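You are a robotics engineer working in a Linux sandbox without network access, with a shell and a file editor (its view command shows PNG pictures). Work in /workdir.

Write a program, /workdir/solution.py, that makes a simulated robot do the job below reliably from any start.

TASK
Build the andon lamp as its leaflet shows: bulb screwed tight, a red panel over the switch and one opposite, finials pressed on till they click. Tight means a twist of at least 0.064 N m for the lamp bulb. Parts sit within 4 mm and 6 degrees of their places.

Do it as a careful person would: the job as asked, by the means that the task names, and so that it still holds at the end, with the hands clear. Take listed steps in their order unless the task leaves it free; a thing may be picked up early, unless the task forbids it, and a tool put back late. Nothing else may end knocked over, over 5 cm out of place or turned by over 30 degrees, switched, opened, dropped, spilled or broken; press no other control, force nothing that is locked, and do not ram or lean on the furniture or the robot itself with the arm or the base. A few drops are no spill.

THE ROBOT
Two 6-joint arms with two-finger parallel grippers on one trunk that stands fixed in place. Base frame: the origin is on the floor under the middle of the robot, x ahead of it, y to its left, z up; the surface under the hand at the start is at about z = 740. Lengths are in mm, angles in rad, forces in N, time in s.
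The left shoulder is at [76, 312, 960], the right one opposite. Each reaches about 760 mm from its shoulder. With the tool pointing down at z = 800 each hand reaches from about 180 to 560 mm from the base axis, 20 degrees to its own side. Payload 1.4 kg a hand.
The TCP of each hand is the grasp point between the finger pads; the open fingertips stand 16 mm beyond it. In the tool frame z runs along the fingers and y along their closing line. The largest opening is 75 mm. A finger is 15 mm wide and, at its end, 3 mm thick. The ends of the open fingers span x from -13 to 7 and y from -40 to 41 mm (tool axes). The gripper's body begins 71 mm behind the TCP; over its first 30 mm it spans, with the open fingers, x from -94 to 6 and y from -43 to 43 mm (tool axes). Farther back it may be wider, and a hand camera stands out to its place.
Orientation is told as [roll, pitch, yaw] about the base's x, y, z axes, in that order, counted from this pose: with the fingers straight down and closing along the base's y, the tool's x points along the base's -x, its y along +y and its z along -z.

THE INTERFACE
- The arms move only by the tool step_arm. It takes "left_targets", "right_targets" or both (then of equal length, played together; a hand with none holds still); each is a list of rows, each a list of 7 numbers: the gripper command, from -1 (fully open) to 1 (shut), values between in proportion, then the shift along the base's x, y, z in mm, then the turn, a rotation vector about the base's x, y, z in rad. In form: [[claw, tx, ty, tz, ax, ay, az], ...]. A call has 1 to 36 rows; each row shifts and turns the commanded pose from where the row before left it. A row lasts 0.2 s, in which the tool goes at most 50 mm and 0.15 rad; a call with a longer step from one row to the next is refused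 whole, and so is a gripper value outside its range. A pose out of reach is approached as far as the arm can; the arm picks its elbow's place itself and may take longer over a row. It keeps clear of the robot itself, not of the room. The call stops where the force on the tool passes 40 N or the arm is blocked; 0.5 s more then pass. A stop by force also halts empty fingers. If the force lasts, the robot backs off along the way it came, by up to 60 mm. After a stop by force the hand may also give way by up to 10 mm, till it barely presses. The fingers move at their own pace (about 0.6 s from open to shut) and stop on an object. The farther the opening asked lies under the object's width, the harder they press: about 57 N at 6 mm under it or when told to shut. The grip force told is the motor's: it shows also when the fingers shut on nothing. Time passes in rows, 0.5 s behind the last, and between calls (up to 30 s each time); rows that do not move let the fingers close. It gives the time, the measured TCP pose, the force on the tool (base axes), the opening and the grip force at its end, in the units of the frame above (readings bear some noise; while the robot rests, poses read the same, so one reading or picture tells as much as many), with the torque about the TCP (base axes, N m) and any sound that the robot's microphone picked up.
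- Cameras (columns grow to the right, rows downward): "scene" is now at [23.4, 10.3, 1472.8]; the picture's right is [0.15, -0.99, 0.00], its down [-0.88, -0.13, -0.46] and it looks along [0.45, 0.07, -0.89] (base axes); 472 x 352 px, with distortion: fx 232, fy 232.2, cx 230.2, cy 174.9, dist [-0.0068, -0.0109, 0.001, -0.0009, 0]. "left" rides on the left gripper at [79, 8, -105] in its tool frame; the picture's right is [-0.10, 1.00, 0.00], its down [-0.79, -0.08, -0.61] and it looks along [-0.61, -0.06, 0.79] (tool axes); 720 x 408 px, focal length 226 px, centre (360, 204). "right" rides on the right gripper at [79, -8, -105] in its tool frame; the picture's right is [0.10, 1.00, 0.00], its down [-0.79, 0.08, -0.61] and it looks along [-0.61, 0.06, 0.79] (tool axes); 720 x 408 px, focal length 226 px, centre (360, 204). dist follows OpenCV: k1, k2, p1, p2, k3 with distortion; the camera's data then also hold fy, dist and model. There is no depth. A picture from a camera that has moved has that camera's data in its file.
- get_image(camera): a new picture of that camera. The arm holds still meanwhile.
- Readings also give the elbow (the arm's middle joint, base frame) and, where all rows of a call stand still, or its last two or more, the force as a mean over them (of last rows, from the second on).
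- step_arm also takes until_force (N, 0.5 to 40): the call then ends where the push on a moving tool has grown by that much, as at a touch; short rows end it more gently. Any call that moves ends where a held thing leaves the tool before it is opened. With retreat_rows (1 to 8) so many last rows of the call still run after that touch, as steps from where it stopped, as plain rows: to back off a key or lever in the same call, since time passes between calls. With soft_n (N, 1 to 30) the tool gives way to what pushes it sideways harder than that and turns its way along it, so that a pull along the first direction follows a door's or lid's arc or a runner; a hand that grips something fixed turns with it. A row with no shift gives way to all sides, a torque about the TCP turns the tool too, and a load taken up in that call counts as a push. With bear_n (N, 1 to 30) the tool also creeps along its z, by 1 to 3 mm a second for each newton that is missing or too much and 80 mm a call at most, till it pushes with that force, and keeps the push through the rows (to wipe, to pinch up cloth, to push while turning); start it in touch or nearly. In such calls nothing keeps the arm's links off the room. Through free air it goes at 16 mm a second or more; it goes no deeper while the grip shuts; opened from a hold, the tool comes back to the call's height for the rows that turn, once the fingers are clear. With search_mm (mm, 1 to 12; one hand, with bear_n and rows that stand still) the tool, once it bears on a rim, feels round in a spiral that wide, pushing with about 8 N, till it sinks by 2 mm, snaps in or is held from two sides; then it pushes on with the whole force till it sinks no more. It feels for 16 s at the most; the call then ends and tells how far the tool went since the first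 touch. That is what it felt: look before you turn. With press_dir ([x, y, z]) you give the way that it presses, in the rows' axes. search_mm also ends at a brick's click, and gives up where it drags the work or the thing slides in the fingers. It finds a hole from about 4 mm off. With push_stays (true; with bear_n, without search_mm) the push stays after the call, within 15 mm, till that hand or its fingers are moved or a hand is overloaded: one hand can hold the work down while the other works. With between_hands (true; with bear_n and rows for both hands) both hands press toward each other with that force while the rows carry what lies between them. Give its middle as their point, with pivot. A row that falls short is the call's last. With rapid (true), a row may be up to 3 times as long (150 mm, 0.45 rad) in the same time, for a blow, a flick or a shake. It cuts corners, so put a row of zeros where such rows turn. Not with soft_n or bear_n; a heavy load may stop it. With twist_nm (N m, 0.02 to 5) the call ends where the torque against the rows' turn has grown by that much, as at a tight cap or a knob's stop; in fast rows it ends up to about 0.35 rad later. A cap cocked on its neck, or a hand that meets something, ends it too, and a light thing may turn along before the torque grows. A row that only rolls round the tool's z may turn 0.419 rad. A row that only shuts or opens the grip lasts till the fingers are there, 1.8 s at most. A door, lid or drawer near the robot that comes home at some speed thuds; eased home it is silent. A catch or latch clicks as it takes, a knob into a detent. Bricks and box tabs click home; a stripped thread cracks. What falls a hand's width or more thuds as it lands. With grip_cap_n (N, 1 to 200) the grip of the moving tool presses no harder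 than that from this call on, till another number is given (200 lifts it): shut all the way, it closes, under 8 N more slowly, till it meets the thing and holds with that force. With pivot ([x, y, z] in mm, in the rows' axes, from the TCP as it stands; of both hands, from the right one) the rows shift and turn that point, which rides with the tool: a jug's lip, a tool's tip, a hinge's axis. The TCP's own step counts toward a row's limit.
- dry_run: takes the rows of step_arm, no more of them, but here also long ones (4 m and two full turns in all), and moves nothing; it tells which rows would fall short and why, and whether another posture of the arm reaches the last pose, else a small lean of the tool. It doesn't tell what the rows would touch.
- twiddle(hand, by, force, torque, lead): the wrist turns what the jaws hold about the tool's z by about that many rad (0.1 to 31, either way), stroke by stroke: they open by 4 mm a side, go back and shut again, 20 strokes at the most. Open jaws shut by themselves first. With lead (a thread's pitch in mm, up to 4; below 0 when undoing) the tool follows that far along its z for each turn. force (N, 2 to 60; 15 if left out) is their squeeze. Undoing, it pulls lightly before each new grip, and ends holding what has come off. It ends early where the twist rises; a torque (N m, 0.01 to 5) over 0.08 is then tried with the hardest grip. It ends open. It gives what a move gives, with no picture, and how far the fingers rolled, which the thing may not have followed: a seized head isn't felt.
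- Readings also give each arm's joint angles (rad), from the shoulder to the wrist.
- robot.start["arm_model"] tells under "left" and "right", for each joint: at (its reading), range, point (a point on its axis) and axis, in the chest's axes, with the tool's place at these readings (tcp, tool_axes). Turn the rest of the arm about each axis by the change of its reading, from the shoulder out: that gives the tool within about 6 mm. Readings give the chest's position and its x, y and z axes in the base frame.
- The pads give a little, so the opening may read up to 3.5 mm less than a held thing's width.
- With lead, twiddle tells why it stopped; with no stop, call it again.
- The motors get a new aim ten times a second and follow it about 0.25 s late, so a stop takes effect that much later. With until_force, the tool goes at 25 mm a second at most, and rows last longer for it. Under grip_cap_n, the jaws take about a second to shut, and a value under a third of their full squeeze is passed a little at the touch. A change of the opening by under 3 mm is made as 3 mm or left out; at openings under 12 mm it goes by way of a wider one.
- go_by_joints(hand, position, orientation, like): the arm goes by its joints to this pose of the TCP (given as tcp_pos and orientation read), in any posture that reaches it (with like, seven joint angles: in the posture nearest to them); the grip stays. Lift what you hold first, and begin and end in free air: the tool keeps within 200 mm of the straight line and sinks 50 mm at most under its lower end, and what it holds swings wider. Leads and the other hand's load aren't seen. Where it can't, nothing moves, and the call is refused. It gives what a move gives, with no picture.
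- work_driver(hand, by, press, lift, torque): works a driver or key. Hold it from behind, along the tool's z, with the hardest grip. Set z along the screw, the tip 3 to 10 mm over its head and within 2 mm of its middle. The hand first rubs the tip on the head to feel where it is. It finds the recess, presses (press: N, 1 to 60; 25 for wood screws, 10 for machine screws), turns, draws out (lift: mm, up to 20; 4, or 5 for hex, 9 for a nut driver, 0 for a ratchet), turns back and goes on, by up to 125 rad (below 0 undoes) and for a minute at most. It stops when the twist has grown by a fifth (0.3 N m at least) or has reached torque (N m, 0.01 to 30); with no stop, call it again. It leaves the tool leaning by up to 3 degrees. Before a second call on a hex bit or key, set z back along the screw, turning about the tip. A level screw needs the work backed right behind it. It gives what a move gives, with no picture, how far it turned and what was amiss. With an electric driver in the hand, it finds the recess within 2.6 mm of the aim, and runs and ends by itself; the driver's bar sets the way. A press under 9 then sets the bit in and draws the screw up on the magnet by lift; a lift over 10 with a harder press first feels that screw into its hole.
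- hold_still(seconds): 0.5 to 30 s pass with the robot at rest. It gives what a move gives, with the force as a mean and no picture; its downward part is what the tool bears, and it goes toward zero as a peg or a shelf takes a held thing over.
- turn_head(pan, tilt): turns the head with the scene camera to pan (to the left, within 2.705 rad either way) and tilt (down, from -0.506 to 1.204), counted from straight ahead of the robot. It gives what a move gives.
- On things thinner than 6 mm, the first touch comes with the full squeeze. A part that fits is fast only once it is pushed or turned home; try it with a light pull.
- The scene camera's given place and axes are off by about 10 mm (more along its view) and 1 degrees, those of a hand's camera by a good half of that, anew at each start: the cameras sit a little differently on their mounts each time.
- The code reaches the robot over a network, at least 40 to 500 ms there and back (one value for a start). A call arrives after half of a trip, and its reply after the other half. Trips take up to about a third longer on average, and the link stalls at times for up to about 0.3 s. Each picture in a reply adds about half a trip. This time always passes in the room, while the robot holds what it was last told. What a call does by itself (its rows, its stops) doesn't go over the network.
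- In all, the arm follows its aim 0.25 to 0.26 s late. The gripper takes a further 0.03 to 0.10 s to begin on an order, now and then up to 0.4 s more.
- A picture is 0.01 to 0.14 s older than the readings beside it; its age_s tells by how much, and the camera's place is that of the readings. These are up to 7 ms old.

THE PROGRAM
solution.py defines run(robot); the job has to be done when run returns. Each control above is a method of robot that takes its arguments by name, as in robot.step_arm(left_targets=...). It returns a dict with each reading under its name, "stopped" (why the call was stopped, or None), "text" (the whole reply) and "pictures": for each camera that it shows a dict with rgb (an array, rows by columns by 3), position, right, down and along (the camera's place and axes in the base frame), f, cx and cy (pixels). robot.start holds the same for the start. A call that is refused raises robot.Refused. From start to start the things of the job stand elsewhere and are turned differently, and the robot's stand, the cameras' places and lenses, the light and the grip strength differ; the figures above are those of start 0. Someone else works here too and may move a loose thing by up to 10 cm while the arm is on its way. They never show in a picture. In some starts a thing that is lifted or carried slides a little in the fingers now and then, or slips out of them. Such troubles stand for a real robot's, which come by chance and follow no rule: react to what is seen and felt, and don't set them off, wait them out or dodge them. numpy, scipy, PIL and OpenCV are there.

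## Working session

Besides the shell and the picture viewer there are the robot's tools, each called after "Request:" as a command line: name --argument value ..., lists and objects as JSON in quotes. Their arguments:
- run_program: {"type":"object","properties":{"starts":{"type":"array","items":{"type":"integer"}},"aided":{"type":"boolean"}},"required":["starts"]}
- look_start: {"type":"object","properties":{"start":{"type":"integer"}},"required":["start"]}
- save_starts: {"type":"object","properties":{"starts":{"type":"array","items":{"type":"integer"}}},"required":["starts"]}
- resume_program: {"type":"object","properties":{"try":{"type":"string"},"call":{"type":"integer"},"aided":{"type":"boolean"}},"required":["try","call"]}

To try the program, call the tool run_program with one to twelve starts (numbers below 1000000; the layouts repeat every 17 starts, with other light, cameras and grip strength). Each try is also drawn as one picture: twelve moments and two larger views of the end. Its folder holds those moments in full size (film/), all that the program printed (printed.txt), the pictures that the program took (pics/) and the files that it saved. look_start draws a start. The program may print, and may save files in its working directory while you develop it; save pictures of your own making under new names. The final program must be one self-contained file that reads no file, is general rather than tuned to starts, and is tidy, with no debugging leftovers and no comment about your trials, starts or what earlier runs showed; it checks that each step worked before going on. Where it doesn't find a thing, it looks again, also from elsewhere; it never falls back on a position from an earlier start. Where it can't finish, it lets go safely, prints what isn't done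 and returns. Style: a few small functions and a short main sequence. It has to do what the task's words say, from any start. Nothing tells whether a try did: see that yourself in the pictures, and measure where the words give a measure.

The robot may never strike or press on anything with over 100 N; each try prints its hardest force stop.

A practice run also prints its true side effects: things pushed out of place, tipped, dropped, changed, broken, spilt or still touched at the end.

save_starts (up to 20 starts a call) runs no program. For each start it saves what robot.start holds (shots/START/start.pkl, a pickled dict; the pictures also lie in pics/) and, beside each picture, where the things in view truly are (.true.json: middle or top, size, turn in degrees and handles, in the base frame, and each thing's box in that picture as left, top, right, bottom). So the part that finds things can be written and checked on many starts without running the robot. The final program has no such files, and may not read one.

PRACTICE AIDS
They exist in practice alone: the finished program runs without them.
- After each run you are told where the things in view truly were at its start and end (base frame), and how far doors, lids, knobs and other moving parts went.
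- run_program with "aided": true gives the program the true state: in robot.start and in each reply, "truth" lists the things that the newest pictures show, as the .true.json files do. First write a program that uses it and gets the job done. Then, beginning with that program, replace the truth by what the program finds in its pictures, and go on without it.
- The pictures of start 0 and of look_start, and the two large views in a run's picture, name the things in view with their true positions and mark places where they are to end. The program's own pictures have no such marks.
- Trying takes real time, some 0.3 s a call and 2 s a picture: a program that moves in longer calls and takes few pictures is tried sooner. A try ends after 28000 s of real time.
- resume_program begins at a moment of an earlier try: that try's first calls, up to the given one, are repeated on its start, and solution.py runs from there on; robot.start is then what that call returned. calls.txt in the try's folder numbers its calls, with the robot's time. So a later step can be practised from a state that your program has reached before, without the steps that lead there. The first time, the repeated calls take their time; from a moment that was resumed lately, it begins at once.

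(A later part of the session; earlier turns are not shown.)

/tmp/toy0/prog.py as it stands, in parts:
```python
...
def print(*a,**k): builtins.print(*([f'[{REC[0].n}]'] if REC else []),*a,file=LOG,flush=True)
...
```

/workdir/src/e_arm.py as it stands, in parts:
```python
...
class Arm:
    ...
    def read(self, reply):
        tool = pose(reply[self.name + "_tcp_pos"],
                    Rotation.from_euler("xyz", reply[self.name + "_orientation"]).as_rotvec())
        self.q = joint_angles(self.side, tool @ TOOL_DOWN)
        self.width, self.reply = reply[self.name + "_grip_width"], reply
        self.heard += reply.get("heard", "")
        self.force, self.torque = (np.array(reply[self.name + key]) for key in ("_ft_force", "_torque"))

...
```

```bash
cd /workdir && cat src/b_parts.py src/j_plan.py src/k_seats.py
```

```text
# ---------------------------------------------------------------- the kit and the gripper

CORNERS = list(itertools.product((1, -1), repeat=2))
BASE_TOP, RECESS_FLOOR, POCKET_FLOOR, TABLE_TOP = 35.3, 29.7, 13.2, -11.0
FELT = (-206.0, 124.8), (-445.5, 445.5)
STANDS = [(75, -170 - 60 * k) for k in range(4)]
RACKS = [(-157 + 70 * k, 170) for k in range(4)]
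RING = (-19.6, -350.2)


def rim(material, outer, inner, z):
    """A square frame round a rectangular hole."""
    solids = []
    for s in (1, -1):
        solids += box(material, sorted((s * inner[0] / 2, s * outer / 2)), outer, z)
        solids += box(material, inner[0], sorted((s * inner[1] / 2, s * outer / 2)), z)
    return solids


def base_solids():
    solids = rim("dark", 142.5, (57, 57), (0, BASE_TOP)) + rim("post", 57, (30.6, 46.4), (0, RECESS_FLOOR))
    solids += box("post", 30.6, 46.4, (0, POCKET_FLOOR)) + box("yellow", (-71.8, -71.25), 44, (7, 26))
    for a, b in CORNERS:
        solids += placed(box("hole", 11.9, 11.9, (-1, 0.02)), pose([55 * a, 55 * b, BASE_TOP]))
    return solids


def stand_solids():
    solids = []
    for stand in STANDS:
        solids += placed(box("light", 21.2, 21.2, (0, 18.6)), pose([*stand, 0]))
    for (x, y), (a, b) in itertools.product(RACKS, CORNERS):
        solids += placed(box("light", 5.0, 11.6, (0, 19.3)), pose([x + 4.6 * a, y + 38 * b, 0]))
    return solids + lathe("light", [(30.4, 0), (30.4, 14)], RING) + lathe("post", [(17, 13), (17, 14.02)], RING)


def post_solids():
    solids = box("post", 11, 11, (-88, -67.6)) + box("groove", 9.6, 9.6, (-67.6, 56.5))
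    for a, b in CORNERS:
        solids += placed(box("post", 6.7, 6.7, (-67.6, 56.5)), pose([5.9 * a, 5.9 * b, 0]))
    return solids + lathe("light", [(7, 56.5), (7, 88)])


def rail_solids(material, low):
    holes = [lathe("hole", [(8.1, low - 0.02), (8.1, low + 11.02)], (x, 0))[0] for x in (55, -55)]
    return box(material, 156, 18.2, (low, low + 11)) + holes


def finger_solids(side, carriage):
    """A finger with its pad in the plane y = 0, on the side of y with the given sign."""
    bend = [(5.4, 0, -10), (5.4, 7.7, -10), (-28.5, 7.7, -10), (-28.5, 0.7, -10)]
    tip = [(5.7, 0, 16), (5.7, 2.7, 16), (-6.4, 2.7, 16), (-6.4, 0, 16)]
    root = [(9, 4, -62.1), (9, 22.7, -62.1), (-60, 23.2, -62.1), (-78.2, 4.8, -62.1), (5.5, 23.3, -46.9)]
    solids = [("black", np.array(bend + tip, float)), ("black", np.array(bend + root, float))]
    if carriage:
        solids += box("black", (-62.4, 5.6), (4, 23.8), (-66.7, -62.1))
        solids += box("black", (-12, 5.6), (-34.8, 4), (-66.7, -62.1))
        solids += box("black", (-12, 3.6), (-34.8, -5), (-74, -66.7))
    return placed(solids, np.diag([1, side, 1, 1]))


def palm_solids(side):
    outline = [(-8, -38.1), (-8, 42.7), (-46, -38.2), (-46, 38), (-80, -36), (-80, 36)]
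    plate = np.array([(x, y, z) for x, y in outline for z in (-84, -78.5)])
    solids = box("black", (-22, -1.7), (-37, 43.6), (-78.5, -70.8)) + [("black", plate)]
    return placed(solids, np.diag([1, side, 1, 1]))


MOTOR = Shape(lathe("black", [(62, -190), (62, -85)], (-44, 0)))
HEEL = Shape(box("black", (-104, -70), 86, (-101, -71)))
BRACKET = Shape(box("black", (-15, 70), 40, (-140, -105)) + box("black", (62, 104), 56, (-138, -93)))
SHAPES = {
    "table": Shape(box("table", (-300, 400), 1500, (-60, TABLE_TOP))),
    "board": Shape(box("felt", *FELT, (-1, 0)) + box("light", (-209.4, 128.2), 897.8, (TABLE_TOP, -2))),
    "stands": Shape(stand_solids()),
    "base": Shape(base_solids()),
    "bin": Shape(box("yellow", (154, 390), (-581, -274), (TABLE_TOP, 70))),
    "leaflet": Shape(placed(box("white", 2, 422.5, (0, 304.5)), pose(turn=0.51 * Y))),
    "battery": Shape(box("green", 45.2, 29.6, 16.2)),
    "holder": Shape(box("white", 55.6, 55.6, (-15.0, -7.2)) + lathe("white", [(26, -7.2), (26, 14.8)])
                    + lathe("post", [(17.2, 14), (17.2, 14.82)])),
    "bulb": Shape(lathe("steel", [(10.4, -32), (14.4, -28), (14.4, -13.5)])
                  + lathe("glass", [(13.8, -13.5), (32, 0.6), (32, 19.8), (16, 31.6)])),
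    "post": Shape(post_solids()),
    "red panel": Shape(box("light", 99, 4, 124) + box("red", 83, 4.04, 108)),
    "cream panel": Shape(box("light", 99, 4, 124) + box("cream", 83, 4.04, 108)),
    "plain rail": Shape(rail_solids("dark", -5.5)),
    "lipped rail": Shape(rail_solids("light", 0) + box("light", 89, 18.2, (-11, 0))),
    "finial": Shape(lathe("brass", [(15.6, -9.1), (15.6, 2), (14, 4.8), (9.6, 7.7), (1, 9.2)])
                    + lathe("hole", [(7.6, -9.12), (7.6, -8)])),
}


# ---------------------------------------------------------------- choosing grasps

def round_pinches(height, width, price=0):
    return [((0, 0, height), np.cos(a) * X + np.sin(a) * Y, width, price) for a in np.arange(12) * np.pi / 12]


PANEL_PINCHES = [((x, 0, z), Y, 4, abs(x) / 30 + (53 - z) / 6) for x in (-32, -16, 0, 16, 32) for z in (53, 38)]
# For each kind of part: its pinches (middle, closing line, width, price), how far past the middle
# the fingertips may reach, and how many turns about its z axis leave it the same.
HOLDS = {
    "battery": ([((0, 0, 5), Y, 30, 0), ((0, 0, 5), X, 46, 2), ((0, 0, 0), Z, 17, 3), ((0, 0, 0), Y, 30, 1)], (3.5,), 2),
    "holder": (round_pinches(6, 26.5), (8,), 4),
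    "bulb": (round_pinches(10.5, 32), (8, 12), 24),
    "post": ([((0, 0, z), axis, 18.5, 0.3 + z / 100) for z in (-30, -5, 20, 40) for axis in (X, Y)], (12, 4), 4),
    "red panel": (PANEL_PINCHES, (8,), 2),
    "cream panel": (PANEL_PINCHES, (8,), 2),
    "plain rail": ([((x, 0, 0.5), Y, 18.2, abs(x) / 30) for x in (-35, -18, 0, 18, 35)]
                   + [((x, 0, 0), Z, 11, 0.5) for x in (-30, 0, 30, -68, 68)], (3.5, 2), 2),
    "lipped rail": ([((x, 0, 5), Y, 18.2, abs(x) / 30) for x in (-35, -18, 0, 18, 35)]
                    + [((x, 0, 0), Z, 22, 0.5) for x in (-25, 0, 25)]
                    + [((x, 0, 5.5), Z, 11, 1.0) for x in (-68, 68)], (4, 7), 2),
    "finial": (round_pinches(-2, 15.6) + round_pinches(1, 15.6, 2) + [((0, 0, 0), Z, 18.7, 2)], (2, 4), 24),
    "base": ([((x, 47.2 * s, 30), Y, 48, 0) for x in (-4, -2, 0, 2, 4) for s in (1, -1)], (8,), 1),
}
# The ways of lying, as in LOOKS, in which a part may be put down, and how far it may lean when it is let go.
PUT_DOWN = {"battery": [(0, 0), (0, 0.7)], "holder": [(0, 0), (1, 0)], "bulb": [(0, 0)], "post": [(0, 0)],
            "finial": [(0, 0), (1, 0)], "plain rail": [(0, 0), (0, 0.75)], "lipped rail": [(0, 0), (0, 0.4)]}
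COMPACT = ("battery", "holder", "bulb", "finial")
# A grasp: the tool's pose in the part's frame, the width held, a price, the length of the approach, the middle
# between the pads, and the width once a part that was taken askew has turned flat between them.
GRASP = np.dtype([("tool", float, (4, 4)), ("width", float), ("price", float), ("approach", float),
                  ("middle", float, 3), ("narrow", float)])
SPARE, HOVER, SQUEEZED = 13.0, 12.0, 40.0
LEANING = np.array([0, 0, 0, 0.25, 0, 0])
LAMP_ZONE, PART_ZONE = Shape(box("room", 600, 230, 50)), Shape(box("room", 130, 130, 50))


def swept(x, z):
    """Whether points in the tool's frame lie where the fingers close."""
    return (x < 8) & (x > -9 - 0.9 * (16 - z)) & (z < 17.5)


@functools.cache
def grasps(kind):
    """All ways to hold a kind of part squarely."""
    pinches, overlaps, _ = HOLDS[kind]
    rows = []
    for (middle, axis, width, price), sign, overlap in itertools.product(pinches, (1, -1), overlaps):
        for angle in np.radians(np.arange(0, 360, 5)):
            z = pose(turn=angle * axis)[:3, :3] @ (Y if axis[2] else -Z)
            T = frame(np.cross(sign * axis, z), sign * axis, z, middle - (16 - overlap) * z)
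            x, y, z = apply(inv(T), skin(SHAPES[kind], 3)).T
            bumps = swept(x, z) & (abs(y) > width / 2 + 1.5) & (abs(y) < width / 2 + 30)
            bumps |= (z < -58) & (x > -98) & (x < 12) | (z < -88) & (x < 108) & (x > 0)
            if not bumps.any():
                approach = np.clip(42 - z[(x < 8) & (x > -30)].min(), 40, 100)
                rows.append((T, width, price + 0.05 * (max(overlaps) - overlap), approach, middle, width))
    return np.array(rows, GRASP)


def grasps_askew(part):
    """Grasps that close level, turned aside from the square ones; they serve to carry a part to a better place."""
    holds, up, found = grasps(part.kind), part.pose[2, :3], []
    holds = holds[(abs(holds["tool"][:, :3, 1] @ up) < 0.3) & (holds["tool"][:, :3, 2] @ up < 0)]
    closing = holds["tool"][:, :3, 1]
    levelling = Rotation.from_rotvec(np.cross(up, closing) * (closing @ up)[:, None])
    for angle in (-0.7, -0.45, -0.22, 0, 0.22, 0.45, 0.7):
        turned, turn = holds.copy(), (Rotation.from_rotvec(angle * up) * levelling).as_matrix()
        turned["tool"][:, :3, 3] -= holds["middle"]
        turned["tool"][:, :3] = turn @ turned["tool"][:, :3]
        turned["tool"][:, :3, 3] += holds["middle"]
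        x, y, z = apply_each(inv(turned["tool"])[:, None], skin(part.shape, 4)).T
        turned["width"] = np.maximum(2 * (abs(y) * swept(x, z)).max(0), holds["width"] + 0.1)
        turned["price"] += 2 + 5 * abs(angle)
        found.append(turned[turned["width"] < OPEN - SPARE])
    return np.concatenate(found)


def alike(kind, T):
    """All poses in which a part looks as it does at T."""
    return T @ spin(2, np.arange(HOLDS[kind][2]) * 2 * np.pi / HOLDS[kind][2])


def height_of_hand(arm, tools, widths):
    """How far the hand stays above the board or the table."""
    corners = [(finger.points[:12], s / 2) for finger, s in zip(arm.fingers, (1, -1))]
    corners += [(shape.points[::step] - 3 * Z, 0) for shape, step in ((arm.palm, 1), (HEEL, 1), (MOTOR, 2), (BRACKET, 1))]
    points = np.concatenate([p + np.multiply.outer(widths * s, Y)[:, None] for p, s in corners], axis=1)
    points = points @ tools[:, :3, :3].transpose(0, 2, 1) + tools[:, None, :3, 3]
    height = points[..., 2] - ground(points)
    return np.minimum(height[:, :24].min(1), height[:, 24:].min(1) - 6)


def stance_costs(arm, obstacles, poses, holds, rise, prices=0, exact=True):
    """Costs[pose, grasp] of holding a part at these poses with these grasps: infinite where the arm cannot
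    reach or has no room to come and go, along its fingers when empty and straight up with the part.
    Unless it has to be exact, the hand may lean a little to spare the wrist."""
    limit, leeway = 200 if exact else 400, 0.25 * np.array([[not exact], [1], [1], [not exact], [not exact]])
    tool = (poses[:, None] @ holds["tool"]).reshape(-1, 4, 4)
    prices = np.broadcast_to(prices + holds["price"], (len(poses), len(holds))).ravel()
    cost, holds = np.full(len(tool), np.inf), np.tile(holds, len(poses))
    rows = np.flatnonzero((tool[:, 2, 2] < 0.05) & np.isfinite(prices))
    rows = rows[arm.rough_reach(tool[rows]) > -0.3]
    rows = rows[np.argsort(prices[rows] + tool[rows, 2, 2] + RANDOM.uniform(0, 3, len(rows)))[:12 * limit]]
    above = height_of_hand(arm, tool[rows], holds["width"][rows] + SPARE)
    rows, above = rows[above > 0.5], above[above > 0.5]
    if len(rows):
        tool, back = tool[rows], -holds["approach"][rows]
        stances = np.stack([tool, tool @ slid(back / 2, Z), tool @ slid(back, Z), raised(tool, rise / 2), raised(tool, rise)])
        q, reach = arm.angles(stances)
        fair = (reach > 0.03 - leeway) & ((q > LOWEST + 0.03) & (q < HIGHEST - 0.03 + LEANING)).all(2)
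        keep = np.flatnonzero(fair.all(0) & (np.ptp(q, axis=0).max(1) < 0.9))
        tilt, reach = np.arccos(-tool[:, 2, 2].clip(-1, 1)), reach.min(0)
        rough = prices[rows] + 12 * (0.2 - reach).clip(0) + 80 * (-0.1 - reach).clip(0) + 1.2 * tilt ** 2
        rough += 0.6 / above.clip(0.3, 6) + sum(3 * (norm((q[0] - bad) * LEVER, axis=1) < 50) for bad in arm.balked)
        keep = keep[np.argsort(rough[keep] + RANDOM.uniform(0, 2, len(keep)))]
        for batch in np.array_split(keep, len(keep) // limit + 1):
            if len(batch) and (cost < SQUEEZED).sum() < limit / 3:
                q, reach = arm.leaned(stances[:, batch].reshape(-1, 4, 4))
                room = arm_clearance(arm, q, obstacles, np.tile(holds["width"][rows[batch]] + SPARE, 5))
                room = np.where(reach > 0, room, -9).reshape(5, -1).min(0)
                cost[rows[batch]] = rough[batch] + np.select([room > 1, room > -1.5],
                                                             [6 / room.clip(1, 12), SQUEEZED - room], np.inf)
    return cost.reshape(len(poses), -1)


class Move:
    """Take a part with this arm and grasp, and bring it to this pose: its seat, or a rest on the board."""

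    def __init__(self, cost=np.inf, part=None, arm=None, hold=None, goal=None):
        self.cost, self.part, self.arm, self.hold, self.goal = cost, part, arm, hold, goal
        self.rest = self.ends = None


def cheapest(moves):
    return min(moves, key=lambda move: move.cost, default=Move())


def first_holds(bench, part, at=None, obstacles=None, askew=False):
    """For each arm that can take a part, or that holds it: the grasps, priced for taking it."""
    for arm in bench.arms:
        if arm.held is part and at is None:
            return [(arm, np.array([(inv(part.pose), arm.width, 0, arm.approach, 0 * X, arm.width)], GRASP))]
    found, obstacles = [], obstacles or bench.obstacles([part])
    for arm in bench.arms:
        holds, poses = grasps_askew(part) if askew else grasps(part.kind).copy(), (part.pose if at is None else at)[None]
        holds["price"] = stance_costs(arm, obstacles, poses, holds, part.lift, exact=False)[0]
        found += [(arm, holds[np.isfinite(holds["price"])])]
    return [(arm, holds) for arm, holds in found if len(holds)]


def pick_price(bench, part, obstacles):
    """The price of the cheapest grasp that gets a part away from where it lies."""
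    for askew in (False, True)[:1 + (part.kind in COMPACT)]:
        prices = [holds["price"].min() for _, holds in first_holds(bench, part, None, obstacles, askew)]
        if min(prices, default=np.inf) < 7:
            break
    return min(prices, default=np.inf)


def best_move(bench, part, options, goals, rise, prices=0):
    """The cheapest way to bring a part to one of the goals with one of the arms and grasps on offer."""
    moves = []
    for arm, holds in options:
        cost = stance_costs(arm, bench.obstacles([part]), goals, holds, rise, np.reshape(prices, (-1, 1)))
        goal, k = np.unravel_index(cost.argmin(), cost.shape)
        moves.append(Move(cost[goal, k], part, arm, holds[k], goals[goal]))
    return cheapest(moves)


def free_spots(bench, part, rest, lean, count, shun):
    """Poses, drawn at random, in which a part could be put down on the board, clear of the lamp and the shunned."""
    lying = pose(turn=lean * X) @ LOOKS[part.kind][1][rest]
    lying = raised(lying, 4 * (lean > 0) - apply(lying, part.shape.points)[:, 2].min())
    poses = spin(2, RANDOM.uniform(0, 2 * np.pi, 600)) @ lying
    poses[:, :2, 3] = RANDOM.uniform([-170, -400], [90, 400], (600, 2))
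    zones = [(LAMP_ZONE, bench.base.pose)] + [(PART_ZONE, pose(thing.pose[:3, 3])) for thing in shun]
    room = bench.obstacles([part], zones).clearance(part.shape, poses, 10, berth=20)
    on_board = ground(apply_each(poses[:, None], 1.1 * part.shape.points[::3])).min(1) == 0
    return poses[np.argsort(-room - 100 * on_board)[:min(count, (on_board & (room > 0)).sum())]]


def detour(bench, part, options, shun):
    """A move that puts a part down where the rest of its way to a seat is cheap."""
    moves, seat = [], bench.next_seat(part.kind)
    for _, (rest, lean) in itertools.product(range(10), PUT_DOWN.get(part.kind, ()) if options else ()):
        spots = free_spots(bench, part, rest, lean, 4, shun)
        if len(spots):
            move = best_move(bench, part, options, np.concatenate([alike(part.kind, T) for T in spots]), LIFT, lean)
            if move.cost < np.inf:
                move.rest, move.ends = rest, level(part.kind, rest, move.goal)
                move.cost += min(seat.best_move(bench, part, first_holds(bench, part, move.ends)).cost, 40)
                moves.append(move)
            if sum(move.cost < 25 for move in moves) > 4 or len(moves) > 9:
                break
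    return cheapest(moves)


def way_aside(bench, part, shun=()):
    """The cheapest detour, with a grasp askew if the square ones are dear."""
    move = detour(bench, part, first_holds(bench, part), shun)
    if move.cost > 13 and part.kind in COMPACT and not bench.held():
        return cheapest([move, detour(bench, part, first_holds(bench, part, askew=True), shun)])
    return move


def in_the_way(bench, part):
    """The things that are best moved before a part is taken."""
    near = [t for t in bench.things if t is not part and not t.seated and t.kind in PUT_DOWN]
    near = sorted(near, key=lambda thing: norm((thing.pose - part.pose)[:2, 3]))[:4]
    best = np.inf, ()
    for others in (c for count in range(5) for c in itertools.combinations(near, count)):
        if 8 * len(others) + 2 < best[0]:
            price = 8 * len(others) + pick_price(bench, part, bench.obstacles([part, *others]))
            best = min(best, (price, others), key=lambda pair: pair[0])
    return best[1]


# ---------------------------------------------------------------- the lamp as the leaflet shows it

POST_FOOT, POST_TOP = BASE_TOP - 19.6, BASE_TOP + 125.2


class Seat:
    """Where a part belongs on the base.

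    The part begins to go in at the height entry above that place, and is let go at one of the drops.
    A part with no lead-in goes in corner first: slopes tell how it leans for that, along x and y.
    """

    def __init__(self, base, kind, place, entry, across=False, drops=(0,), posts=(), slopes=(0, 0)):
        self.base, self.kind, self.entry, self.drops, self.posts = base, kind, entry, drops, posts
        self.local, self.slopes = pose(place, across * np.pi / 2 * Z), np.array([*slopes, 0])
        self.part, self.fast, self.presses = None, kind not in ("bulb", "finial"), 0

    @property
    def pose(self):
        """The seat follows the base, and the posts that it rests on."""
        T = self.base.pose @ self.local
        if not self.posts or not all(seat.part for seat in self.posts):
            return T
        tops = np.array([apply(seat.part.pose, 70 * Z) for seat in self.posts])
        ought = np.array([apply(seat.pose, 70 * Z) for seat in self.posts])
        span, usual = tops[-1] - tops[0], ought[-1] - ought[0]
        return nudged(T, np.r_[(tops - ought).mean(0)[:2], 0, 0, 0, np.cross(usual, span)[2] / 110 ** 2])

    def aside(self):
        """A panel waits a little inward of its seat, clear of the pins."""
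        return -14 * unit((self.pose - self.base.pose)[:3, 3] * [1, 1, 0]) * ("panel" in self.kind)

    def best_move(self, bench, part, options):
        return cheapest(best_move(bench, part, options, alike(self.kind, raised(self.pose, drop)),
                                  self.entry + HOVER - drop, 3 * rank) for rank, drop in enumerate(self.drops))


def lamp_seats(base):
    """All seats in the order of the leaflet."""
    seat = functools.partial(Seat, base)
    posts = {(a, b): seat("post", (55 * a, 55 * b, POST_FOOT + 88), 19.6, slopes=(0.07, 0.07)) for a, b in CORNERS}
    seats = [seat("battery", (0, 0, POCKET_FLOOR + 8.1), 16.5, True, (7, 10), slopes=(0.045, 0.03)),
             seat("holder", (0, 0, RECESS_FLOOR + 15.5), 5.6, slopes=(0.028, 0.028)),
             seat("bulb", (0, 0, RECESS_FLOOR + 31 + 18), 13.3, slopes=(0.1, 0.1)), *posts.values()]

    def sides(kind, height, entry, across, drop):
        way = np.array([across, not across])
        return [seat(kind, (*(55 * s * way), height), entry, across, (0, drop),
                     [posts[(s, t) if across else (t, s)] for t in (1, -1)]) for s in (1, -1)]

    seats += sides("red panel", BASE_TOP + 62.5, 124.5, True, 20) + sides("cream panel", BASE_TOP + 62.5, 124.5, False, 20)
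    seats += sides("plain rail", POST_TOP + 5.5, 31.5, False, 18) + sides("lipped rail", POST_TOP + 11, 20.5, True, 13)
    return seats + [seat("finial", (55 * a, 55 * b, POST_TOP + 23 + 9.1), 8.5, posts=[post])
                    for (a, b), post in posts.items()]
```

```bash
cd /workdir && cat hooks.py x8.py t89.py t88.py; cat lg.sh
```

```text
import sys,os,time; sys.path.insert(0,'/workdir')
import rec
np.set_printoptions(precision=1,suppress=True,linewidth=200)
def said(reply):
    return ' | '.join(l for l in reply['text'].split('\n') if not l.startswith(('time','left','right','chest','head pan','truth')))[:260]
def checkpoint(bench,steps):
    bench.left=len(steps)
    if not steps or len(steps)>21: return
    what=f"{steps[0][3].kind} {steps[0][3].local[:2, 3]}" if len(steps)<20 else steps[0][0]
    n=bench.robot.n; print(f'== {what} call {n} t={max(a.reply["time"] for a in bench.arms):.0f} cpu={time.process_time():.0f}',flush=True)
    rec.dump((bench,bench.seats),f'state{n}.pkl',globals())
    if len(steps)<=STOP: raise SystemExit
STOP=-1
def keep(bench,part,views,found):
    import copy
    b=copy.copy(bench); b.overview=None; b.arms=[]; b.seats=[]; V=[copy.copy(v) for v in views]
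    for v in V: v.tint=None; v.rgb=cv2.imencode('.png',v.rgb)[1]
    rec.dump((b,part,V,found,found and true(part.kind,found.pose[:3,3])),f'exam{bench.robot.n}.pkl',globals())
def report(bench):
    print('== end',f't={max(a.reply["time"] for a in bench.arms):.0f} cpu={time.process_time():.0f}',sum(bool(s.part) for s in bench.seats))
    builtins.print('filled',sum(bool(s.part and s.fast) for s in bench.seats),'of 19')
def resume(bench):
    import glob
    now=bench.robot.start['time']
    if now<1: return bench
    C=[]
    for f in glob.glob(f'/workdir/runs/*_start{START}/state*.pkl'):
        d,n=f[:-4].split('/state')
        if os.path.exists(d+'/calls.txt') and d!=os.getcwd():
            t=[float(l.split()[1]) for l in open(d+'/calls.txt') if l.split()[0]==n]
            if t: C.append((round(abs(t[0]-now),0),-int(d.split('/')[-1][:3]),f,int(n)))
    _,_,f,n=min(C); bench.robot.n=n; print('resumed',f,min(C)[0])
    b,old=rec.restore(f,globals(),bench.robot); b.seats=lamp_seats(b.base)
    for k,v in bench.__dict__.items(): b.__dict__.setdefault(k,v)
    for a,new in zip(b.arms,bench.arms):
        for k,v in new.__dict__.items(): a.__dict__.setdefault(k,v)
    for t in b.things:
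        for k,v in bench.base.__dict__.items(): t.__dict__.setdefault(k,v)
    for s,o in zip(b.seats,old): s.part,s.fast=o.part,getattr(o,"fast",s.fast)
    return b
import builtins,traceback
LOG=open('log.txt','w')
def print(*a,**k): builtins.print(*([f'[{REC[0].n}]'] if REC else []),*a,file=LOG,flush=True)
REC=[]
def mm(g): return g*[1,1,1,1e3,1e3,1e3]
START=int(os.getcwd().split('start')[-1]) if 'start' in os.getcwd() else 0
NAMES={'battery pack':'battery','bulb holder':'holder','lamp bulb':'bulb','brass finial':'finial','plain rail':'plain rail','lipped rail':'lipped rail','lamp post':'post','red lamp panel':'red panel','cream lamp panel':'cream panel'}
def true(kind,p):
    """true place less p, yaw, tilt"""
    r=REC[0]
    if not r.truth: return ''
    if not hasattr(true,'base'):
        import lay; d=os.getcwd(); os.chdir('/workdir'); true.base=lay.base(START%17); os.chdir(d)
    c=[(np.array(t['centre'])-true.base-p,t['yaw'],t['tilt']) for t in r.truth if NAMES.get(t['name'])==kind]
    return min(c,key=lambda c:norm(c[0])) if c else ''
_lamp_seats=lamp_seats
def lamp_seats(base):
    S=_lamp_seats(base)
    for s in S: s.presses=1
    return S
import rec,sys,glob,numpy as np
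from scipy.spatial.transform import Rotation
np.set_printoptions(precision=1,suppress=True,linewidth=200)
for f in sorted(glob.glob('runs/0[23][0-9]_start*/log.txt')):
    L=open(f).read().split('\n'); 
    if not any('pressing' in l for l in L): continue
    run,s=int(f[5:8]),int(f.split('start')[1].split('/')[0]); C=rec.calls(run,s); off=int(L[0][1:L[0].index(']')]) if 'resumed' in L[0] else 0
    for j,l in enumerate(L):
        if 'pressing' not in l: continue
        n=int(l[1:l.index(']')]); side=l.split()[2]; o=''; seen=False
        for k in range(n,n+13):
            r=C[k-off][2]
            if side+'_tcp_pos' not in r: break
            tcp=np.array(r[side+'_tcp_pos']); c=[t for t in r.get('truth') or [] if t['name']=='brass finial' and np.linalg.norm(np.array(t['centre'])-tcp)<45]
            if not c: break
            seen=True; o+=' %.0f:%d'%(r[side+'_ft_force'][2],c[0]['tilt'])+('z%d'%(c[0]['centre'][2]-940) if k==n else '')
            if r.get('heard'): o+=' SNAP'; break
            if r['stopped']: o+=' STOP'; break
        if seen: print(run,s,n,' '.join(l.split()[2:]),'w',C[n-off][2][side+'_grip_width'],o)
import rec,sys,numpy as np
np.set_printoptions(precision=1,suppress=True,linewidth=200)
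run,s,a,b=map(int,sys.argv[1:5]); off=int(sys.argv[5]) if len(sys.argv)>5 else 0
C=rec.calls(run,s)
for i in range(a,b):
    n,k,r=C[i-off]; T=r.get('truth') or []
    if n!='step_arm': continue
    side='left' if 'left_targets' in k else 'right'; tcp=np.array(r[side+'_tcp_pos'])
    def near(nm): 
        c=[t for t in T if t['name']==nm]; return min(c,key=lambda t:np.linalg.norm((np.array(t['centre'])-tcp)[:2])) if c else None
    f,p=near('brass finial'),near('lamp post')
    print(i,tcp,r[side+'_ft_force'],r[side+'_grip_width'],f and (f['centre'],f['yaw'],f['tilt']),p and (p['centre'],p['tilt']),[t['centre'][2] for t in T if 'rail' in t['name']],r.get('heard',''))
# lg.sh RUN START [from-call to-call] [grep pattern]
awk -v a=${3:-0} -v b=${4:-99999} '{n=substr($1,2)+0; if (substr($1,1,1)!="[" || n>=a && n<=b) print}' /workdir/runs/$(printf %03d $1)_start$2/log.txt | grep -v " found " | grep -E "${5:-.}" | sed 's/  */ /g; s/array//g; s/\[ /[/g; s/\. / /g; s/\.\]/]/g; s/ \]/]/g' | cut -c1-${W:-220}
```

```bash
cd /workdir && python t89.py 2>&1 | cut -c1-220
```

```text
23 70 655 left 1.2 15.0 [44] w 14.7  0:0z5 1:0 6:0 9:0 11:0 14:0 19:0 SNAP
23 70 686 left 1.6 15.0 [40] w 15.0  0:0z5 4:0 7:0 8:0 13:0 14:0 18:0 21:0 SNAP
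23 71 521 left 2.9 15.0 [38] w 14.8  0:0z5 5:0 7:0 7:0 12:0 12:1 14:1 18:1 22:0 SNAP
23 72 664 left 1.2 15.0 [44] w 14.6  1:0z5 4:0 6:0 8:0 13:0 16:0 19:0 22:0 24:0 24:0 SNAP
23 75 551 right 9.8 35.0 [24] w 14.7  -0:0z5 5:0 7:0 9:0 9:0 9:0 12:0 16:0 14:0 18:1 17:1 20:1 22:1
23 75 574 left 9.8 26.0 [26] w 14.7  -1:0z5 2:0 11:0 5:0 9:0 14:0 16:1 14:1 19:1 18:1 21:1 24:1 26:0 SNAP
23 75 610 right 4.8 20.0 [34] w 14.7  -0:0z5 3:0 6:0 6:0 12:0 14:0 14:0 20:0 21:0 26:1 25:0 SNAP
23 78 531 left 1.6 15.0 [42] w 14.6  -1:0z5 6:0 6:0 9:0 13:0 13:0 17:0 19:0 22:1 25:1 SNAP
25 80 723 left 6.1 20.0 [32] w 14.6  0:0z8 4:1 4:0 6:1 10:1 14:0 SNAP
25 82 509 left 8.0 25.0 [28] w 14.4  -0:0z5 2:0 2:0 8:0 9:0 11:0 13:0 17:0 18:0 18:0 SNAP
25 83 477 left 1.6 15.0 [40] w 14.8  -0:0z5 3:0 6:0 10:0 12:0 14:0 16:0 SNAP
25 85 550 left 1.2 10.0 [44] w 14.8  -0:0z5 2:0 6:0 11:0 13:1 14:1 18:1 21:1 24:0 24:1 30:0 SNAP
25 85 588 left 1.4 15.0 [42] w 14.8  0:0z5 5:0 7:0 10:0 13:0 14:0 SNAP
25 90 751 right 1.1 10.0 [44] w 14.6  -0:0z5 4:0 6:1 9:1 12:1 14:0 SNAP
25 91 663 left 1.1 15.0 [44] w 14.6  -1:0z5 4:0 6:0 8:0 12:0 15:0 18:1 20:1 25:1 25:0 SNAP
25 93 582 left 1.6 16.0 [38] w 14.8  2:0z5 5:0 3:0 9:0 14:0 14:0 SNAP
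25 93 612 left 5.8 20.0 [32] w 14.5  -0:0z5 0:1 9:0 4:0 9:0 12:0 16:0 SNAP
25 96 522 left 2.6 15.0 [38] w 14.4  1:0z5 3:0 8:0 10:0 10:0 15:0 16:0 SNAP
29 100 476 left 1.6 15.0 [40] w 14.8  0:0z5 3:0 5:0 8:0 9:0 14:0 18:0 20:1 24:1 25:1 28:0 SNAP
29 101 575 left 1.6 15.0 [40] w 14.6  0:0z5 4:1 7:1 6:1 14:1 13:0 17:1 19:1 24:0 SNAP
29 102 557 left 1.1 15.0 [44] w 14.6  -0:0z5 4:0 6:0 10:0 12:0 14:0 17:0 21:0 22:0 SNAP
29 105 519 left 3.3 15.0 [38] w 14.6  -0:0z6 2:1 6:0 6:0 11:0 SNAP
29 106 684 left 1.1 15.0 [40] w 14.8  -1:0z5 3:0 6:0 10:0 13:0 16:0 18:0 SNAP
29 108 729 right 1.2 15.0 [44] w 14.6  -2:0z5 2:0 4:0 9:0 10:1 14:0 SNAP
29 97 693 right 6.2 20.0 [32] w 14.5  2:0z5 4:0 3:0 5:0 10:0 12:0 SNAP
29 98 702 right 1.3 15.0 [42] w 14.6  -1:0z5 4:1 4:1 7:1 12:1 14:1 16:0 21:0 23:0 SNAP
29 99 647 left 1.5 15.0 [44] w 14.6  -0:0z5 3:0 7:0 9:0 12:0 15:0 18:0 21:0 24:0 SNAP
30 104 647 right False 15.8 25.0 27 w 9.2  -2:0z5 3:1 4:8 -0:2 -1:2 0:2
30 104 658 right False 15.7 25.0 28 w 9.2  -0:1z5 0:1 4:1 12:1 13:1 -1:8 -1:8 -2:8
30 104 673 right True 14.5 25.0 28 w 15.0  0:0z5 3:0 8:0 12:1 12:0 10:0 16:0 SNAP
30 104 704 left False 0.9 11.0 40 w 9.0  -1:0z5 4:0 5:1 8:2 13:5 15:7 19:8 23:8 24:9 26:9 30:9 34:9 36:9
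30 104 725 left False 0.9 10.0 40 w 9.0  2:0z5 3:0 6:1 10:1 12:5 17:7 19:8 21:8 23:8 27:8 29:8 32:8 36:0 SNAP
```

```bash
cd /workdir && cat > t90.py <<'E'
import glob,re
for f in sorted(glob.glob('runs/02[359]_start*/log.txt')):
    L=open(f).read().split('\n'); o=[]
    for j,l in enumerate(L):
        if 'pressing' not in l: continue
        last=None
        for m in L[j+1:j+16]:
            if ' press ' not in m: break
            last=m
        if last is None: o.append('?'); continue
        p=last.split()[2]; fz=re.findall(r'\[([^\]]*)\]',last)[2].split()[2]
        o.append(f"{l.split()[2][0]}{l.split()[-1]}:{p}/{float(fz):.0f}{'S' if 'snap' in last else 'x'}")
    if o: print(f[5:-8],' '.join(o))
E
python t90.py; python t88.py 29 104 608 622 | cut -c1-200; python t88.py 30 104 645 682 579 | cut -c1-200
```

```text
023_start70 l[34]:12/8S l[24]:20/19S l[44]:19/19S l[40]:22/21S
023_start71 l[38]:25/22S l[26]:18/16S l[44]:19/17S l[42]:25/24S
023_start72 l[42]:22/23S l[36]:27/26S l[40]:13/10S l[44]:28/24S
023_start73 r[24]:24/22x l[26]:18/17S r[38]:28/27S r[42]:25/23S
023_start74 l[38]:16/11S r[28]:19/16S l[44]:28/27S
023_start75 r[24]:24/22x l[26]:26/26S r[34]:29/25S l[42]:16/13S r[44]:16/14S
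023_start78 l[42]:28/25S l[34]:15/14S l[42]:19/18S l[44]:31/30S
025_start80 l[32]:14/14S r[26]:24/23S l[44]:22/20S
025_start82 l[28]:21/18S r[32]:22/19S l[44]:25/23S r[44]:19/18S
025_start83 l[40]:19/16S l[32]:14/12S l[40]:31/30S l[44]:16/14S
025_start85 l[38]:16/13S r[26]:20/18S l[44]:31/30S l[42]:16/14S
025_start90 r[28]:19/16S r[38]:13/11S r[42]:22/19S r[44]:16/14S
025_start91 l[38]:19/19S r[28]:28/24S l[44]:28/25S r[44]:22/20S
025_start93 l[38]:16/14S l[32]:17/16S l[42]:19/17S l[44]:16/16S
025_start96 l[38]:19/16S l[26]:22/20S l[44]:16/14S l[42]:19/15S
029_start100 l[40]:31/28S l[32]:24/22S l[42]:28/25S l[44]:28/24S
029_start101 l[40]:25/24S l[34]:18/16S l[42]:28/25S l[44]:16/14S
029_start102 l[38]:19/18S r[28]:24/24S l[44]:25/22S l[42]:19/18S
029_start104 l[36]:30/27x l[36]:30/26x l[38]:28/26x l[36]:30/26x l[38]:31/30x l[36]:33/30x l[38]:31/29x l[38]:31/30x l[32]:32/32x
029_start105 l[38]:13/11S l[26]:14/14S l[44]:28/24S l[40]:19/19S
029_start106 l[42]:25/23S l[38]:19/15S l[40]:19/18S l[44]:19/18S
029_start108 l[38]:25/23S r[28]:19/16S l[44]:25/23S r[44]:16/14S
029_start97 l[24]:24/24x l[24]:20/18S r[32]:14/12S l[40]:22/21S
029_start98 l[38]:19/18S r[28]:24/22S l[44]:16/14S r[42]:25/23S
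029_start99 l[28]:17/18S r[34]:20/19S l[44]:25/24S r[44]:19/19S
608 [503.7 102.5 956.4] [-2.2, 1.3, 19.8] 14.5 ([520.0, -86.0, 760.0], 150.0, 0) ([505.0, 107.0, 855.0], 0) [917.0, 917.0, 923.0, 923.0] 
609 [502.  102.6 954. ] [-0.3, -0.9, 23.4] 14.5 ([520.0, -86.0, 760.0], 150.0, 0) ([505.0, 107.0, 855.0], 0) [917.0, 917.0, 923.0, 923.0] 
610 [502.2 102.5 953.4] [-1.6, 0.7, 26.5] 14.5 ([520.0, -86.0, 760.0], 150.0, 0) ([506.0, 107.0, 855.0], 0) [917.0, 917.0, 923.0, 923.0] 
611 [501.5 102.5 948.4] [-1.7, 0.2, 26.8] 14.5 ([520.0, -86.0, 760.0], 150.0, 0) ([506.0, 107.0, 855.0], 0) [917.0, 917.0, 923.0, 923.0] 
612 [505.7 101.3 960.3] [1.8, 0.4, 3.3] 14.5 ([520.0, -86.0, 760.0], 150.0, 0) ([507.0, 107.0, 855.0], 1) [918.0, 917.0, 923.0, 923.0] 
613 [505.6 101.4 960.4] [0.8, 0.0, 4.9] 14.5 ([520.0, -86.0, 760.0], 150.0, 0) ([507.0, 107.0, 855.0], 1) [918.0, 917.0, 923.0, 923.0] 
614 [506.2 101.6 961.2] [2.1, -0.6, 1.5] 28.5 ([520.0, -86.0, 760.0], 150.0, 0) ([506.0, 107.0, 855.0], 0) [918.0, 917.0, 923.0, 923.0] 
615 [491.5 109.9 991.2] [-6.9, 3.7, -3.2] 28.5 ([520.0, -86.0, 760.0], 150.0, 0) ([506.0, 107.0, 855.0], 0) [918.0, 917.0, 923.0, 923.0] 
616 [492.  107.3 987.9] [-7.0, 3.5, -2.8] 28.5 ([520.0, -86.0, 760.0], 150.0, 0) ([506.0, 107.0, 855.0], 0) [918.0, 917.0, 923.0, 923.0] 
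618 [493.7 110.  987.5] [2.6, -2.0, 0.4] 28.5 ([520.0, -86.0, 760.0], 150.0, 0) ([506.0, 107.0, 855.0], 0) [918.0, 917.0, 923.0, 923.0] 
619 [504.3 101.9 961.3] [-5.7, 2.3, -3.1] 28.5 ([520.0, -86.0, 760.0], 150.0, 0) ([506.0, 107.0, 855.0], 0) [918.0, 917.0, 923.0, 923.0] 
620 [503.7 102.2 962.1] [-5.1, 2.6, -2.0] 28.5 ([520.0, -86.0, 760.0], 150.0, 0) ([506.0, 107.0, 855.0], 0) [918.0, 917.0, 923.0, 923.0] 
621 [504.2 102.2 959.1] [-4.3, 1.9, -1.5] 28.5 ([520.0, -86.0, 760.0], 150.0, 0) ([505.0, 107.0, 855.0], 0) [917.0, 917.0, 923.0, 923.0] 
645 [ 492.3  -14.6 1007.6] [-1.5, -1.2, -1.1] 10.2 ([508.0, -2.0, 945.0], -147.0, 0) ([508.0, -2.0, 855.0], 0) [917.0, 918.0, 923.0, 923.0] 
646 [501.8  -7.8 967.4] [-2.7, -0.6, -0.4] 9.2 ([509.0, -2.0, 945.0], -152.0, 0) ([508.0, -3.0, 855.0], 0) [918.0, 918.0, 923.0, 923.0] 
647 [502.5  -6.7 969.3] [-4.5, -3.7, -2.3] 9.2 ([509.0, -2.0, 945.0], -154.0, 0) ([508.0, -3.0, 855.0], 0) [917.0, 918.0, 923.0, 923.0] 
648 [499.2  -9.2 962. ] [-0.3, -0.4, 2.8] 9.5 ([513.0, 0.0, 945.0], -154.0, 1) ([510.0, -1.0, 855.0], 2) [918.0, 918.0, 924.0, 923.0] 
649 [494.6 -11.3 948.8] [-1.8, -1.2, 4.4] 9.2 ([512.0, -1.0, 946.0], -153.0, 8) ([510.0, -2.0, 855.0], 1) [918.0, 918.0, 923.0, 923.0] 
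650 [498.1  -9.1 956.5] [-2.8, -0.9, -0.5] 9.2 ([513.0, 0.0, 945.0], -145.0, 2) ([510.0, -1.0, 855.0], 2) [918.0, 918.0, 924.0, 923.0] 
651 [498.1  -9.2 956.7] [1.0, 0.1, -0.9] 9.2 ([513.0, 0.0, 945.0], -145.0, 2) ([510.0, -1.0, 855.0], 2) [918.0, 918.0, 924.0, 923.0] 
652 [498.1  -9.2 956.8] [-0.3, 0.7, 0.3] 9.2 ([513.0, 0.0, 945.0], -146.0, 2) ([510.0, -1.0, 855.0], 2) [918.0, 918.0, 924.0, 923.0] 
653 [ 489.   -14.6 1003.7] [2.1, 0.7, 0.6] 9.2 ([509.0, -2.0, 945.0], -147.0, 0) ([509.0, -2.0, 855.0], 0) [918.0, 918.0, 923.0, 923.0] 
654 [ 490.5  -14.7 1005.2] [-1.8, -1.4, -2.2] 9.2 ([509.0, -2.0, 945.0], -147.0, 0) ([509.0, -2.0, 855.0], 0) [918.0, 918.0, 923.0, 923.0] 
656 [ 489.7  -13.1 1007.1] [-2.2, -1.0, -1.0] 9.2 ([509.0, -2.0, 945.0], -147.0, 0) ([509.0, -2.0, 855.0], 0) [918.0, 918.0, 923.0, 923.0] 
657 [505.2  -6.6 967.7] [2.3, 1.7, 0.5] 9.2 ([512.0, -2.0, 945.0], -157.0, 1) ([510.0, -2.0, 855.0], 1) [918.0, 918.0, 923.0, 923.0] 
658 [500.8  -8.  966.2] [-2.4, -1.3, -0.1] 9.2 ([510.0, -2.0, 945.0], -159.0, 1) ([509.0, -2.0, 855.0], 1) [918.0, 918.0, 923.0, 923.0] 
659 [496.  -13.  950.3] [-1.4, -0.4, 0.3] 9.2 ([512.0, -1.0, 945.0], -166.0, 1) ([510.0, -2.0, 855.0], 1) [918.0, 918.0, 923.0, 923.0] 
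660 [494.7 -11.4 948.5] [-5.8, -4.8, 3.8] 9.2 ([512.0, -1.0, 945.0], -166.0, 1) ([510.0, -2.0, 855.0], 1) [918.0, 918.0, 923.0, 923.0] 
661 [495.3 -12.4 947.9] [1.5, 0.9, 11.5] 9.2 ([512.0, -2.0, 945.0], -168.0, 1) ([510.0, -2.0, 855.0], 1) [918.0, 918.0, 924.0, 923.0] 
662 [494.9 -11.9 947.1] [0.4, 0.3, 13.3] 9.2 ([512.0, -1.0, 945.0], -168.0, 1) ([510.0, -2.0, 855.0], 1) [918.0, 918.0, 924.0, 923.0] 
663 [498.6  -9.8 960.9] [-1.1, -1.6, -1.3] 9.2 ([513.0, -1.0, 947.0], -170.0, 8) ([510.0, -2.0, 855.0], 2) [918.0, 918.0, 924.0, 923.0] 
664 [499.1 -10.1 961.1] [-2.8, -3.6, -1.0] 9.2 ([513.0, 0.0, 947.0], -170.0, 8) ([510.0, -2.0, 855.0], 2) [918.0, 918.0, 924.0, 923.0] 
665 [499.1 -10.1 961.2] [-2.1, -1.9, -1.7] 9.2 ([513.0, 0.0, 947.0], -170.0, 8) ([510.0, -2.0, 855.0], 2) [918.0, 918.0, 924.0, 923.0] 
666 [ 490.7  -17.3 1001.5] [6.3, 3.9, 1.8] 9.2 ([509.0, -2.0, 945.0], -178.0, 0) ([509.0, -2.0, 855.0], 0) [918.0, 918.0, 923.0, 923.0] 
667 [ 500.2  -14.2 1000.5] [-1.8, -1.3, -0.7] 28.2 ([509.0, -2.0, 945.0], -178.0, 0) ([509.0, -2.0, 855.0], 0) [918.0, 918.0, 923.0, 923.0] 
669 [492.6 -20.6 983. ] [-0.1, -0.2, -0.6] 28.2 ([509.0, -2.0, 945.0], -178.0, 0) ([509.0, -2.0, 855.0], 0) [918.0, 918.0, 923.0, 923.0] 
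670 [508.3  -3.6 963.4] [-6.2, -3.7, -2.3] 28.2 ([509.0, -2.0, 945.0], -178.0, 0) ([509.0, -2.0, 855.0], 0) [918.0, 918.0, 923.0, 923.0] 
671 [506.8  -6.8 959.2] [-2.9, -2.9, -2.4] 28.2 ([509.0, -2.0, 945.0], -178.0, 0) ([509.0, -2.0, 855.0], 0) [917.0, 917.0, 923.0, 923.0] 
672 [507.2  -6.9 956.1] [-3.6, -3.0, -1.7] 28.2 ([509.0, -3.0, 945.0], -178.0, 0) ([508.0, -3.0, 855.0], 0) [917.0, 917.0, 923.0, 923.0] 
673 [507.3  -6.8 956.3] [-2.6, -2.0, 0.4] 15.0 ([509.0, -3.0, 945.0], -178.0, 0) ([509.0, -3.0, 855.0], 0) [917.0, 917.0, 923.0, 923.0] 
674 [506.6  -6.6 955.1] [-2.4, -1.0, 2.8] 15.0 ([509.0, -3.0, 945.0], -178.0, 0) ([508.0, -3.0, 855.0], 0) [917.0, 917.0, 923.0, 923.0] 
675 [507.1  -6.  954.8] [3.1, 1.9, 8.5] 15.0 ([510.0, -2.0, 945.0], -178.0, 0) ([509.0, -2.0, 855.0], 0) [917.0, 918.0, 923.0, 923.0] 
676 [506.3  -6.  954.3] [4.3, 3.1, 11.8] 15.0 ([509.0, -2.0, 945.0], -178.0, 1) ([509.0, -2.0, 855.0], 0) [917.0, 917.0, 923.0, 923.0] 
677 [506.3  -5.2 954. ] [1.2, 0.9, 11.8] 15.0 ([510.0, -2.0, 945.0], -179.0, 0) ([509.0, -2.0, 855.0], 0) [917.0, 917.0, 923.0, 923.0] 
678 [505.1  -5.7 952.4] [-4.8, -3.1, 10.3] 15.0 ([509.0, -2.0, 945.0], -179.0, 0) ([509.0, -2.0, 855.0], 0) [917.0, 917.0, 923.0, 923.0] 
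679 [505.6  -6.4 951.8] [3.4, 2.7, 15.7] 15.0 ([509.0, -2.0, 944.0], -179.0, 0) ([509.0, -2.0, 855.0], 0) [917.0, 917.0, 923.0, 923.0] snap
680 [507.   -5.  954.6] [-5.2, -3.3, 0.1] 15.0 ([510.0, -3.0, 944.0], -179.0, 1) ([509.0, -2.0, 855.0], 0) [917.0, 918.0, 923.0, 923.0] 
681 [507.1  -5.  954.8] [-2.7, -2.1, -0.4] 15.0 ([510.0, -2.0, 944.0], -179.0, 1) ([509.0, -2.0, 855.0], 0) [917.0, 918.0, 923.0, 923.0] 
```

```bash
cd /workdir && W=150 ./lg.sh 30 104 579 645 | head -70; W=150 ./lg.sh 29 104 579 640 "move|==|work|check|pressing|setback" | head -30
```

```text
[579] resumed /workdir/runs/029_start104/state579.pkl 0.0
[579] move finial left 2.3 [-204.5 47.7 9.2] to [14.9 58.8 192.6] None [25 25] 16.0
[581] seen 0.65 0.56 149 [-0.4 0.6 -0 -0.3 1.3 -0.2]
[582] at grasp [-0.1 0.6 0.5 0.4 2.4 -0.6] [0.9 -2.3 -0.5] (([234.9, -184.3, -0.2]), 150.0, 0)
[583] shut 14.8 15.6 55.7 [-0.1 0.5 0.5 2.4 2 -0.6] [-0.1 -0.8 0.1]
[587] grasp False 0.55 0.51 144 [0 -0.5 -0 -0.7 0.1 -0.2] [0 -0.6 0.1 -20.7 0.5 0.3]
[587] over 0.67 (np.float64(0.42), 2253) [2.1 2 1.9 -2.5 -14.4 -3.7] lamp [-38.6 1.5 30] seat [0.4 0.4] [0.21] (([17 , -192.5, -202.2]), 150.0, 0)
[589] near [-0.3 0.5 -4.3 2.5 6.1 0.4] [0 0 0]
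[590] work [0.1 -0.5 -8 -8.8 -5.3 1.5] [-0 -0 -1] [-2.2 1.2 0.5] [-3 -2 5] 
[593] back [1.8 -3.5 9.7 -17.1 -18.8 7.8]
[594] check 0.66 0.64 93 [0.2 -0.5 0 0.1 0.1 -0.1] 0.63 120 [0.4 -0.7 2.3 -26.8 23.6 4.6] (([15.3, -194.4, -183.6]), 150.0, 0)
[595] setback: the left arm was stopped: it fell short
[597] seen 0.68 0.8 112 [0.6 -0.9 0.5 1.6 -1.3 -3]
[599] short [-5.2 2.7 3.4 6.5 14.5 0.1] [-3.5 1.4 -2]
[600] short [-1.2 1.4 3.1 -0.4 -2.4 0.2] [-5.7 1.5 -1.8]
[601] at grasp [-0.6 0.2 0.4 -0.8 2.4 0.5] [-2.8 1.7 -1.1] (([14.7, -193.5, -184.1]), 150.0, 0)
[601] pressing left False 3.2 20.0 38
[602] press 4 [-1.3 1.8 -3.5 13.7 15.3 1.1] [-6.1 2.8 0.1] 9.5 
[603] press 7 [-4.5 6.2 -16.1 38.9 42.7 8.7] [-1.3 1.2 2.9] 9.5 
[604] press 10 [-3.9 7.2 -19.1 33.6 25 11.7] [-4.4 1.6 8.2] 9.2 
[608] back [-0.9 -9.3 -1.5 -26.1 -25.4 -7.8]
[608] setback: the finial does not snap on
[610] seen 0.66 0.74 148 [0.5 -0.2 0 2.7 -2 -3.5]
[612] at grasp [1.1 -0.5 -0.7 -0.5 -4.4 -1.8] [0.5 0.7 -0.1] (([14.3, -193.4, -184.1]), 150.0, 0)
[613] shut 14.5 15.6 56.2 [1.4 0.1 -0.5 -0.5 -4.4 0.2] [1.3 -1 -0.1]
[613] pressing left True 3.0 15.0 38
[614] press 4 [-0.7 -0.1 -1.4 -2 2.1 1.2] [-2.9 1.8 4.1] 14.5 
[615] press 6 [-0.6 -0.7 -1.6 -0.2 1.3 1.7] [0.6 -0.6 8.2] 14.5 
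[616] press 9 [-1.2 0.6 -2.4 1.4 2.7 2] [-5.8 3.4 5.9] 14.5 
[617] press 11 [-1.3 -0.1 -3.7 -3.2 3.9 2.7] [-3.3 1.2 9.4] 14.5 heard: snap
[621] back [0.4 1.2 3.7 -6.8 -15.8 5.2]
[621] == finial [55 -55] call 621 t=2151 cpu=39
[621] move finial left 3.2 [-152.6 -282.2 9] to [17.6 -51.7 192.6] None [35 35] 16.0
[624] seen 0.62 0.78 102 [0.3 0.3 -0.1 -1.5 2 -0.4]
[626] short [2.2 -0.4 3.5 -10.5 -7.6 7.5] [-1 1.6 -0.6]
[627] at grasp [0.1 0.3 2.5 -4.9 -3.5 2.7] [-2 2.4 1.2] (([182.4, 145.9, 0.1]), 150.0, 0)
[628] shut 14.5 15.6 55.4 [-0.8 -0.5 2.5 -5.7 -5.9 -0.2] [0 -0.5 0.1]
[631] grasp False 0.68 0.64 113 [-0 0.1 -0 -0.4 1.4 -0] [-0 -0.1 -0.1 15.2 8.8 -0]
[631] over 0.69 (np.float64(0.47), 1569) [2.1 0.3 9.9 -14.6 -22.5 5.7] lamp [-38.3 1.7 27.4] seat [-0.2 0.8] [0.79] (([14.1, -84.7, -194.2]), 150.0, 0
[633] grasp False 0.7 0.63 104 [-0.1 0.1 -0 -1 0.9 -0.1] [-0.1 0.2 -0 21.8 10.5 0.3]
[633] over 0.67 (np.float64(0.43), 1426) [-0.6 0.4 -4.4 6.9 11.6 1.8] lamp [-38.5 2 30] seat [-0.6 1.2] [0.7] (([11.9, -85.5, -208.5]), 150.0, 0)
[634] near [0.6 -0.9 1.5 0.5 -4.4 1.5] [0 0 0]
[635] work [-1.1 -1.6 -8.5 -8.6 0.5 -4.4] [-0 -0 -1] [-3.4 2 -1.3] [-6 -4 0] 
[638] back [2.2 -3.2 -2.9 -2.1 -2.5 -0.8]
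[639] check 0.67 0.49 142 [0.1 -0.1 0.3 0.2 -0 0.2] 0.57 135 [0.6 -3 -0.9 7.2 -23.9 -1.6] (([12.1, -87 , -183.6]), 150.0, 0)
[641] check 0.56 0.61 267 [0.2 -0.3 0.1 -0.2 -0.1 0.1] 0.6 279 [0.2 -1 1.3 -84.1 -15.8 5.3] (([12 , -86.4, -183.6]), 150.0, 0)
[644] seen 0.64 0.74 126 [0.4 -1.2 0.2 -0.2 0.1 2.9]
[579] check 0.6 0.69 410 [0.6 -0.2 -0.1 -1.9 0.8 -8.4] 0.73 440 [0.8 -0.5 -0.7 -9 -12.3 -7.4] (([0.8, -1.2, 0.5]), 92.0, 0)
[579] == finial [55 55] call 579 t=2017 cpu=459
[579] move finial left 2.3 [-204.5 47.7 9.2] to [14.9 58.8 192.6] None [25 25] 16.0
[590] work [-0.2 0.3 -8.3 -2 -10.9 -3] [-0 -0 -1] [-2.4 0.6 0] [-8 -3 -5] 
[594] check 0.69 0.65 120 [0.1 -0.4 0 0 -0.1 -0.1] 0.81 103 [-0.1 -0.7 2.4 7 -21.6 0.9] (([15.5, -194.6, -183.6]), 150.0, 0)
[601] pressing left 4.0 15.0 [36]
[615] setback: the left arm was stopped: stopped in row 5 (left hand): the arm was blocked; the commanded pose is now the measured one
[622] pressing left 4.1 15.0 [36]
[636] setback: the left arm was stopped: stopped in row 5 (left hand): the arm was blocked; the commanded pose is now the measured one
```

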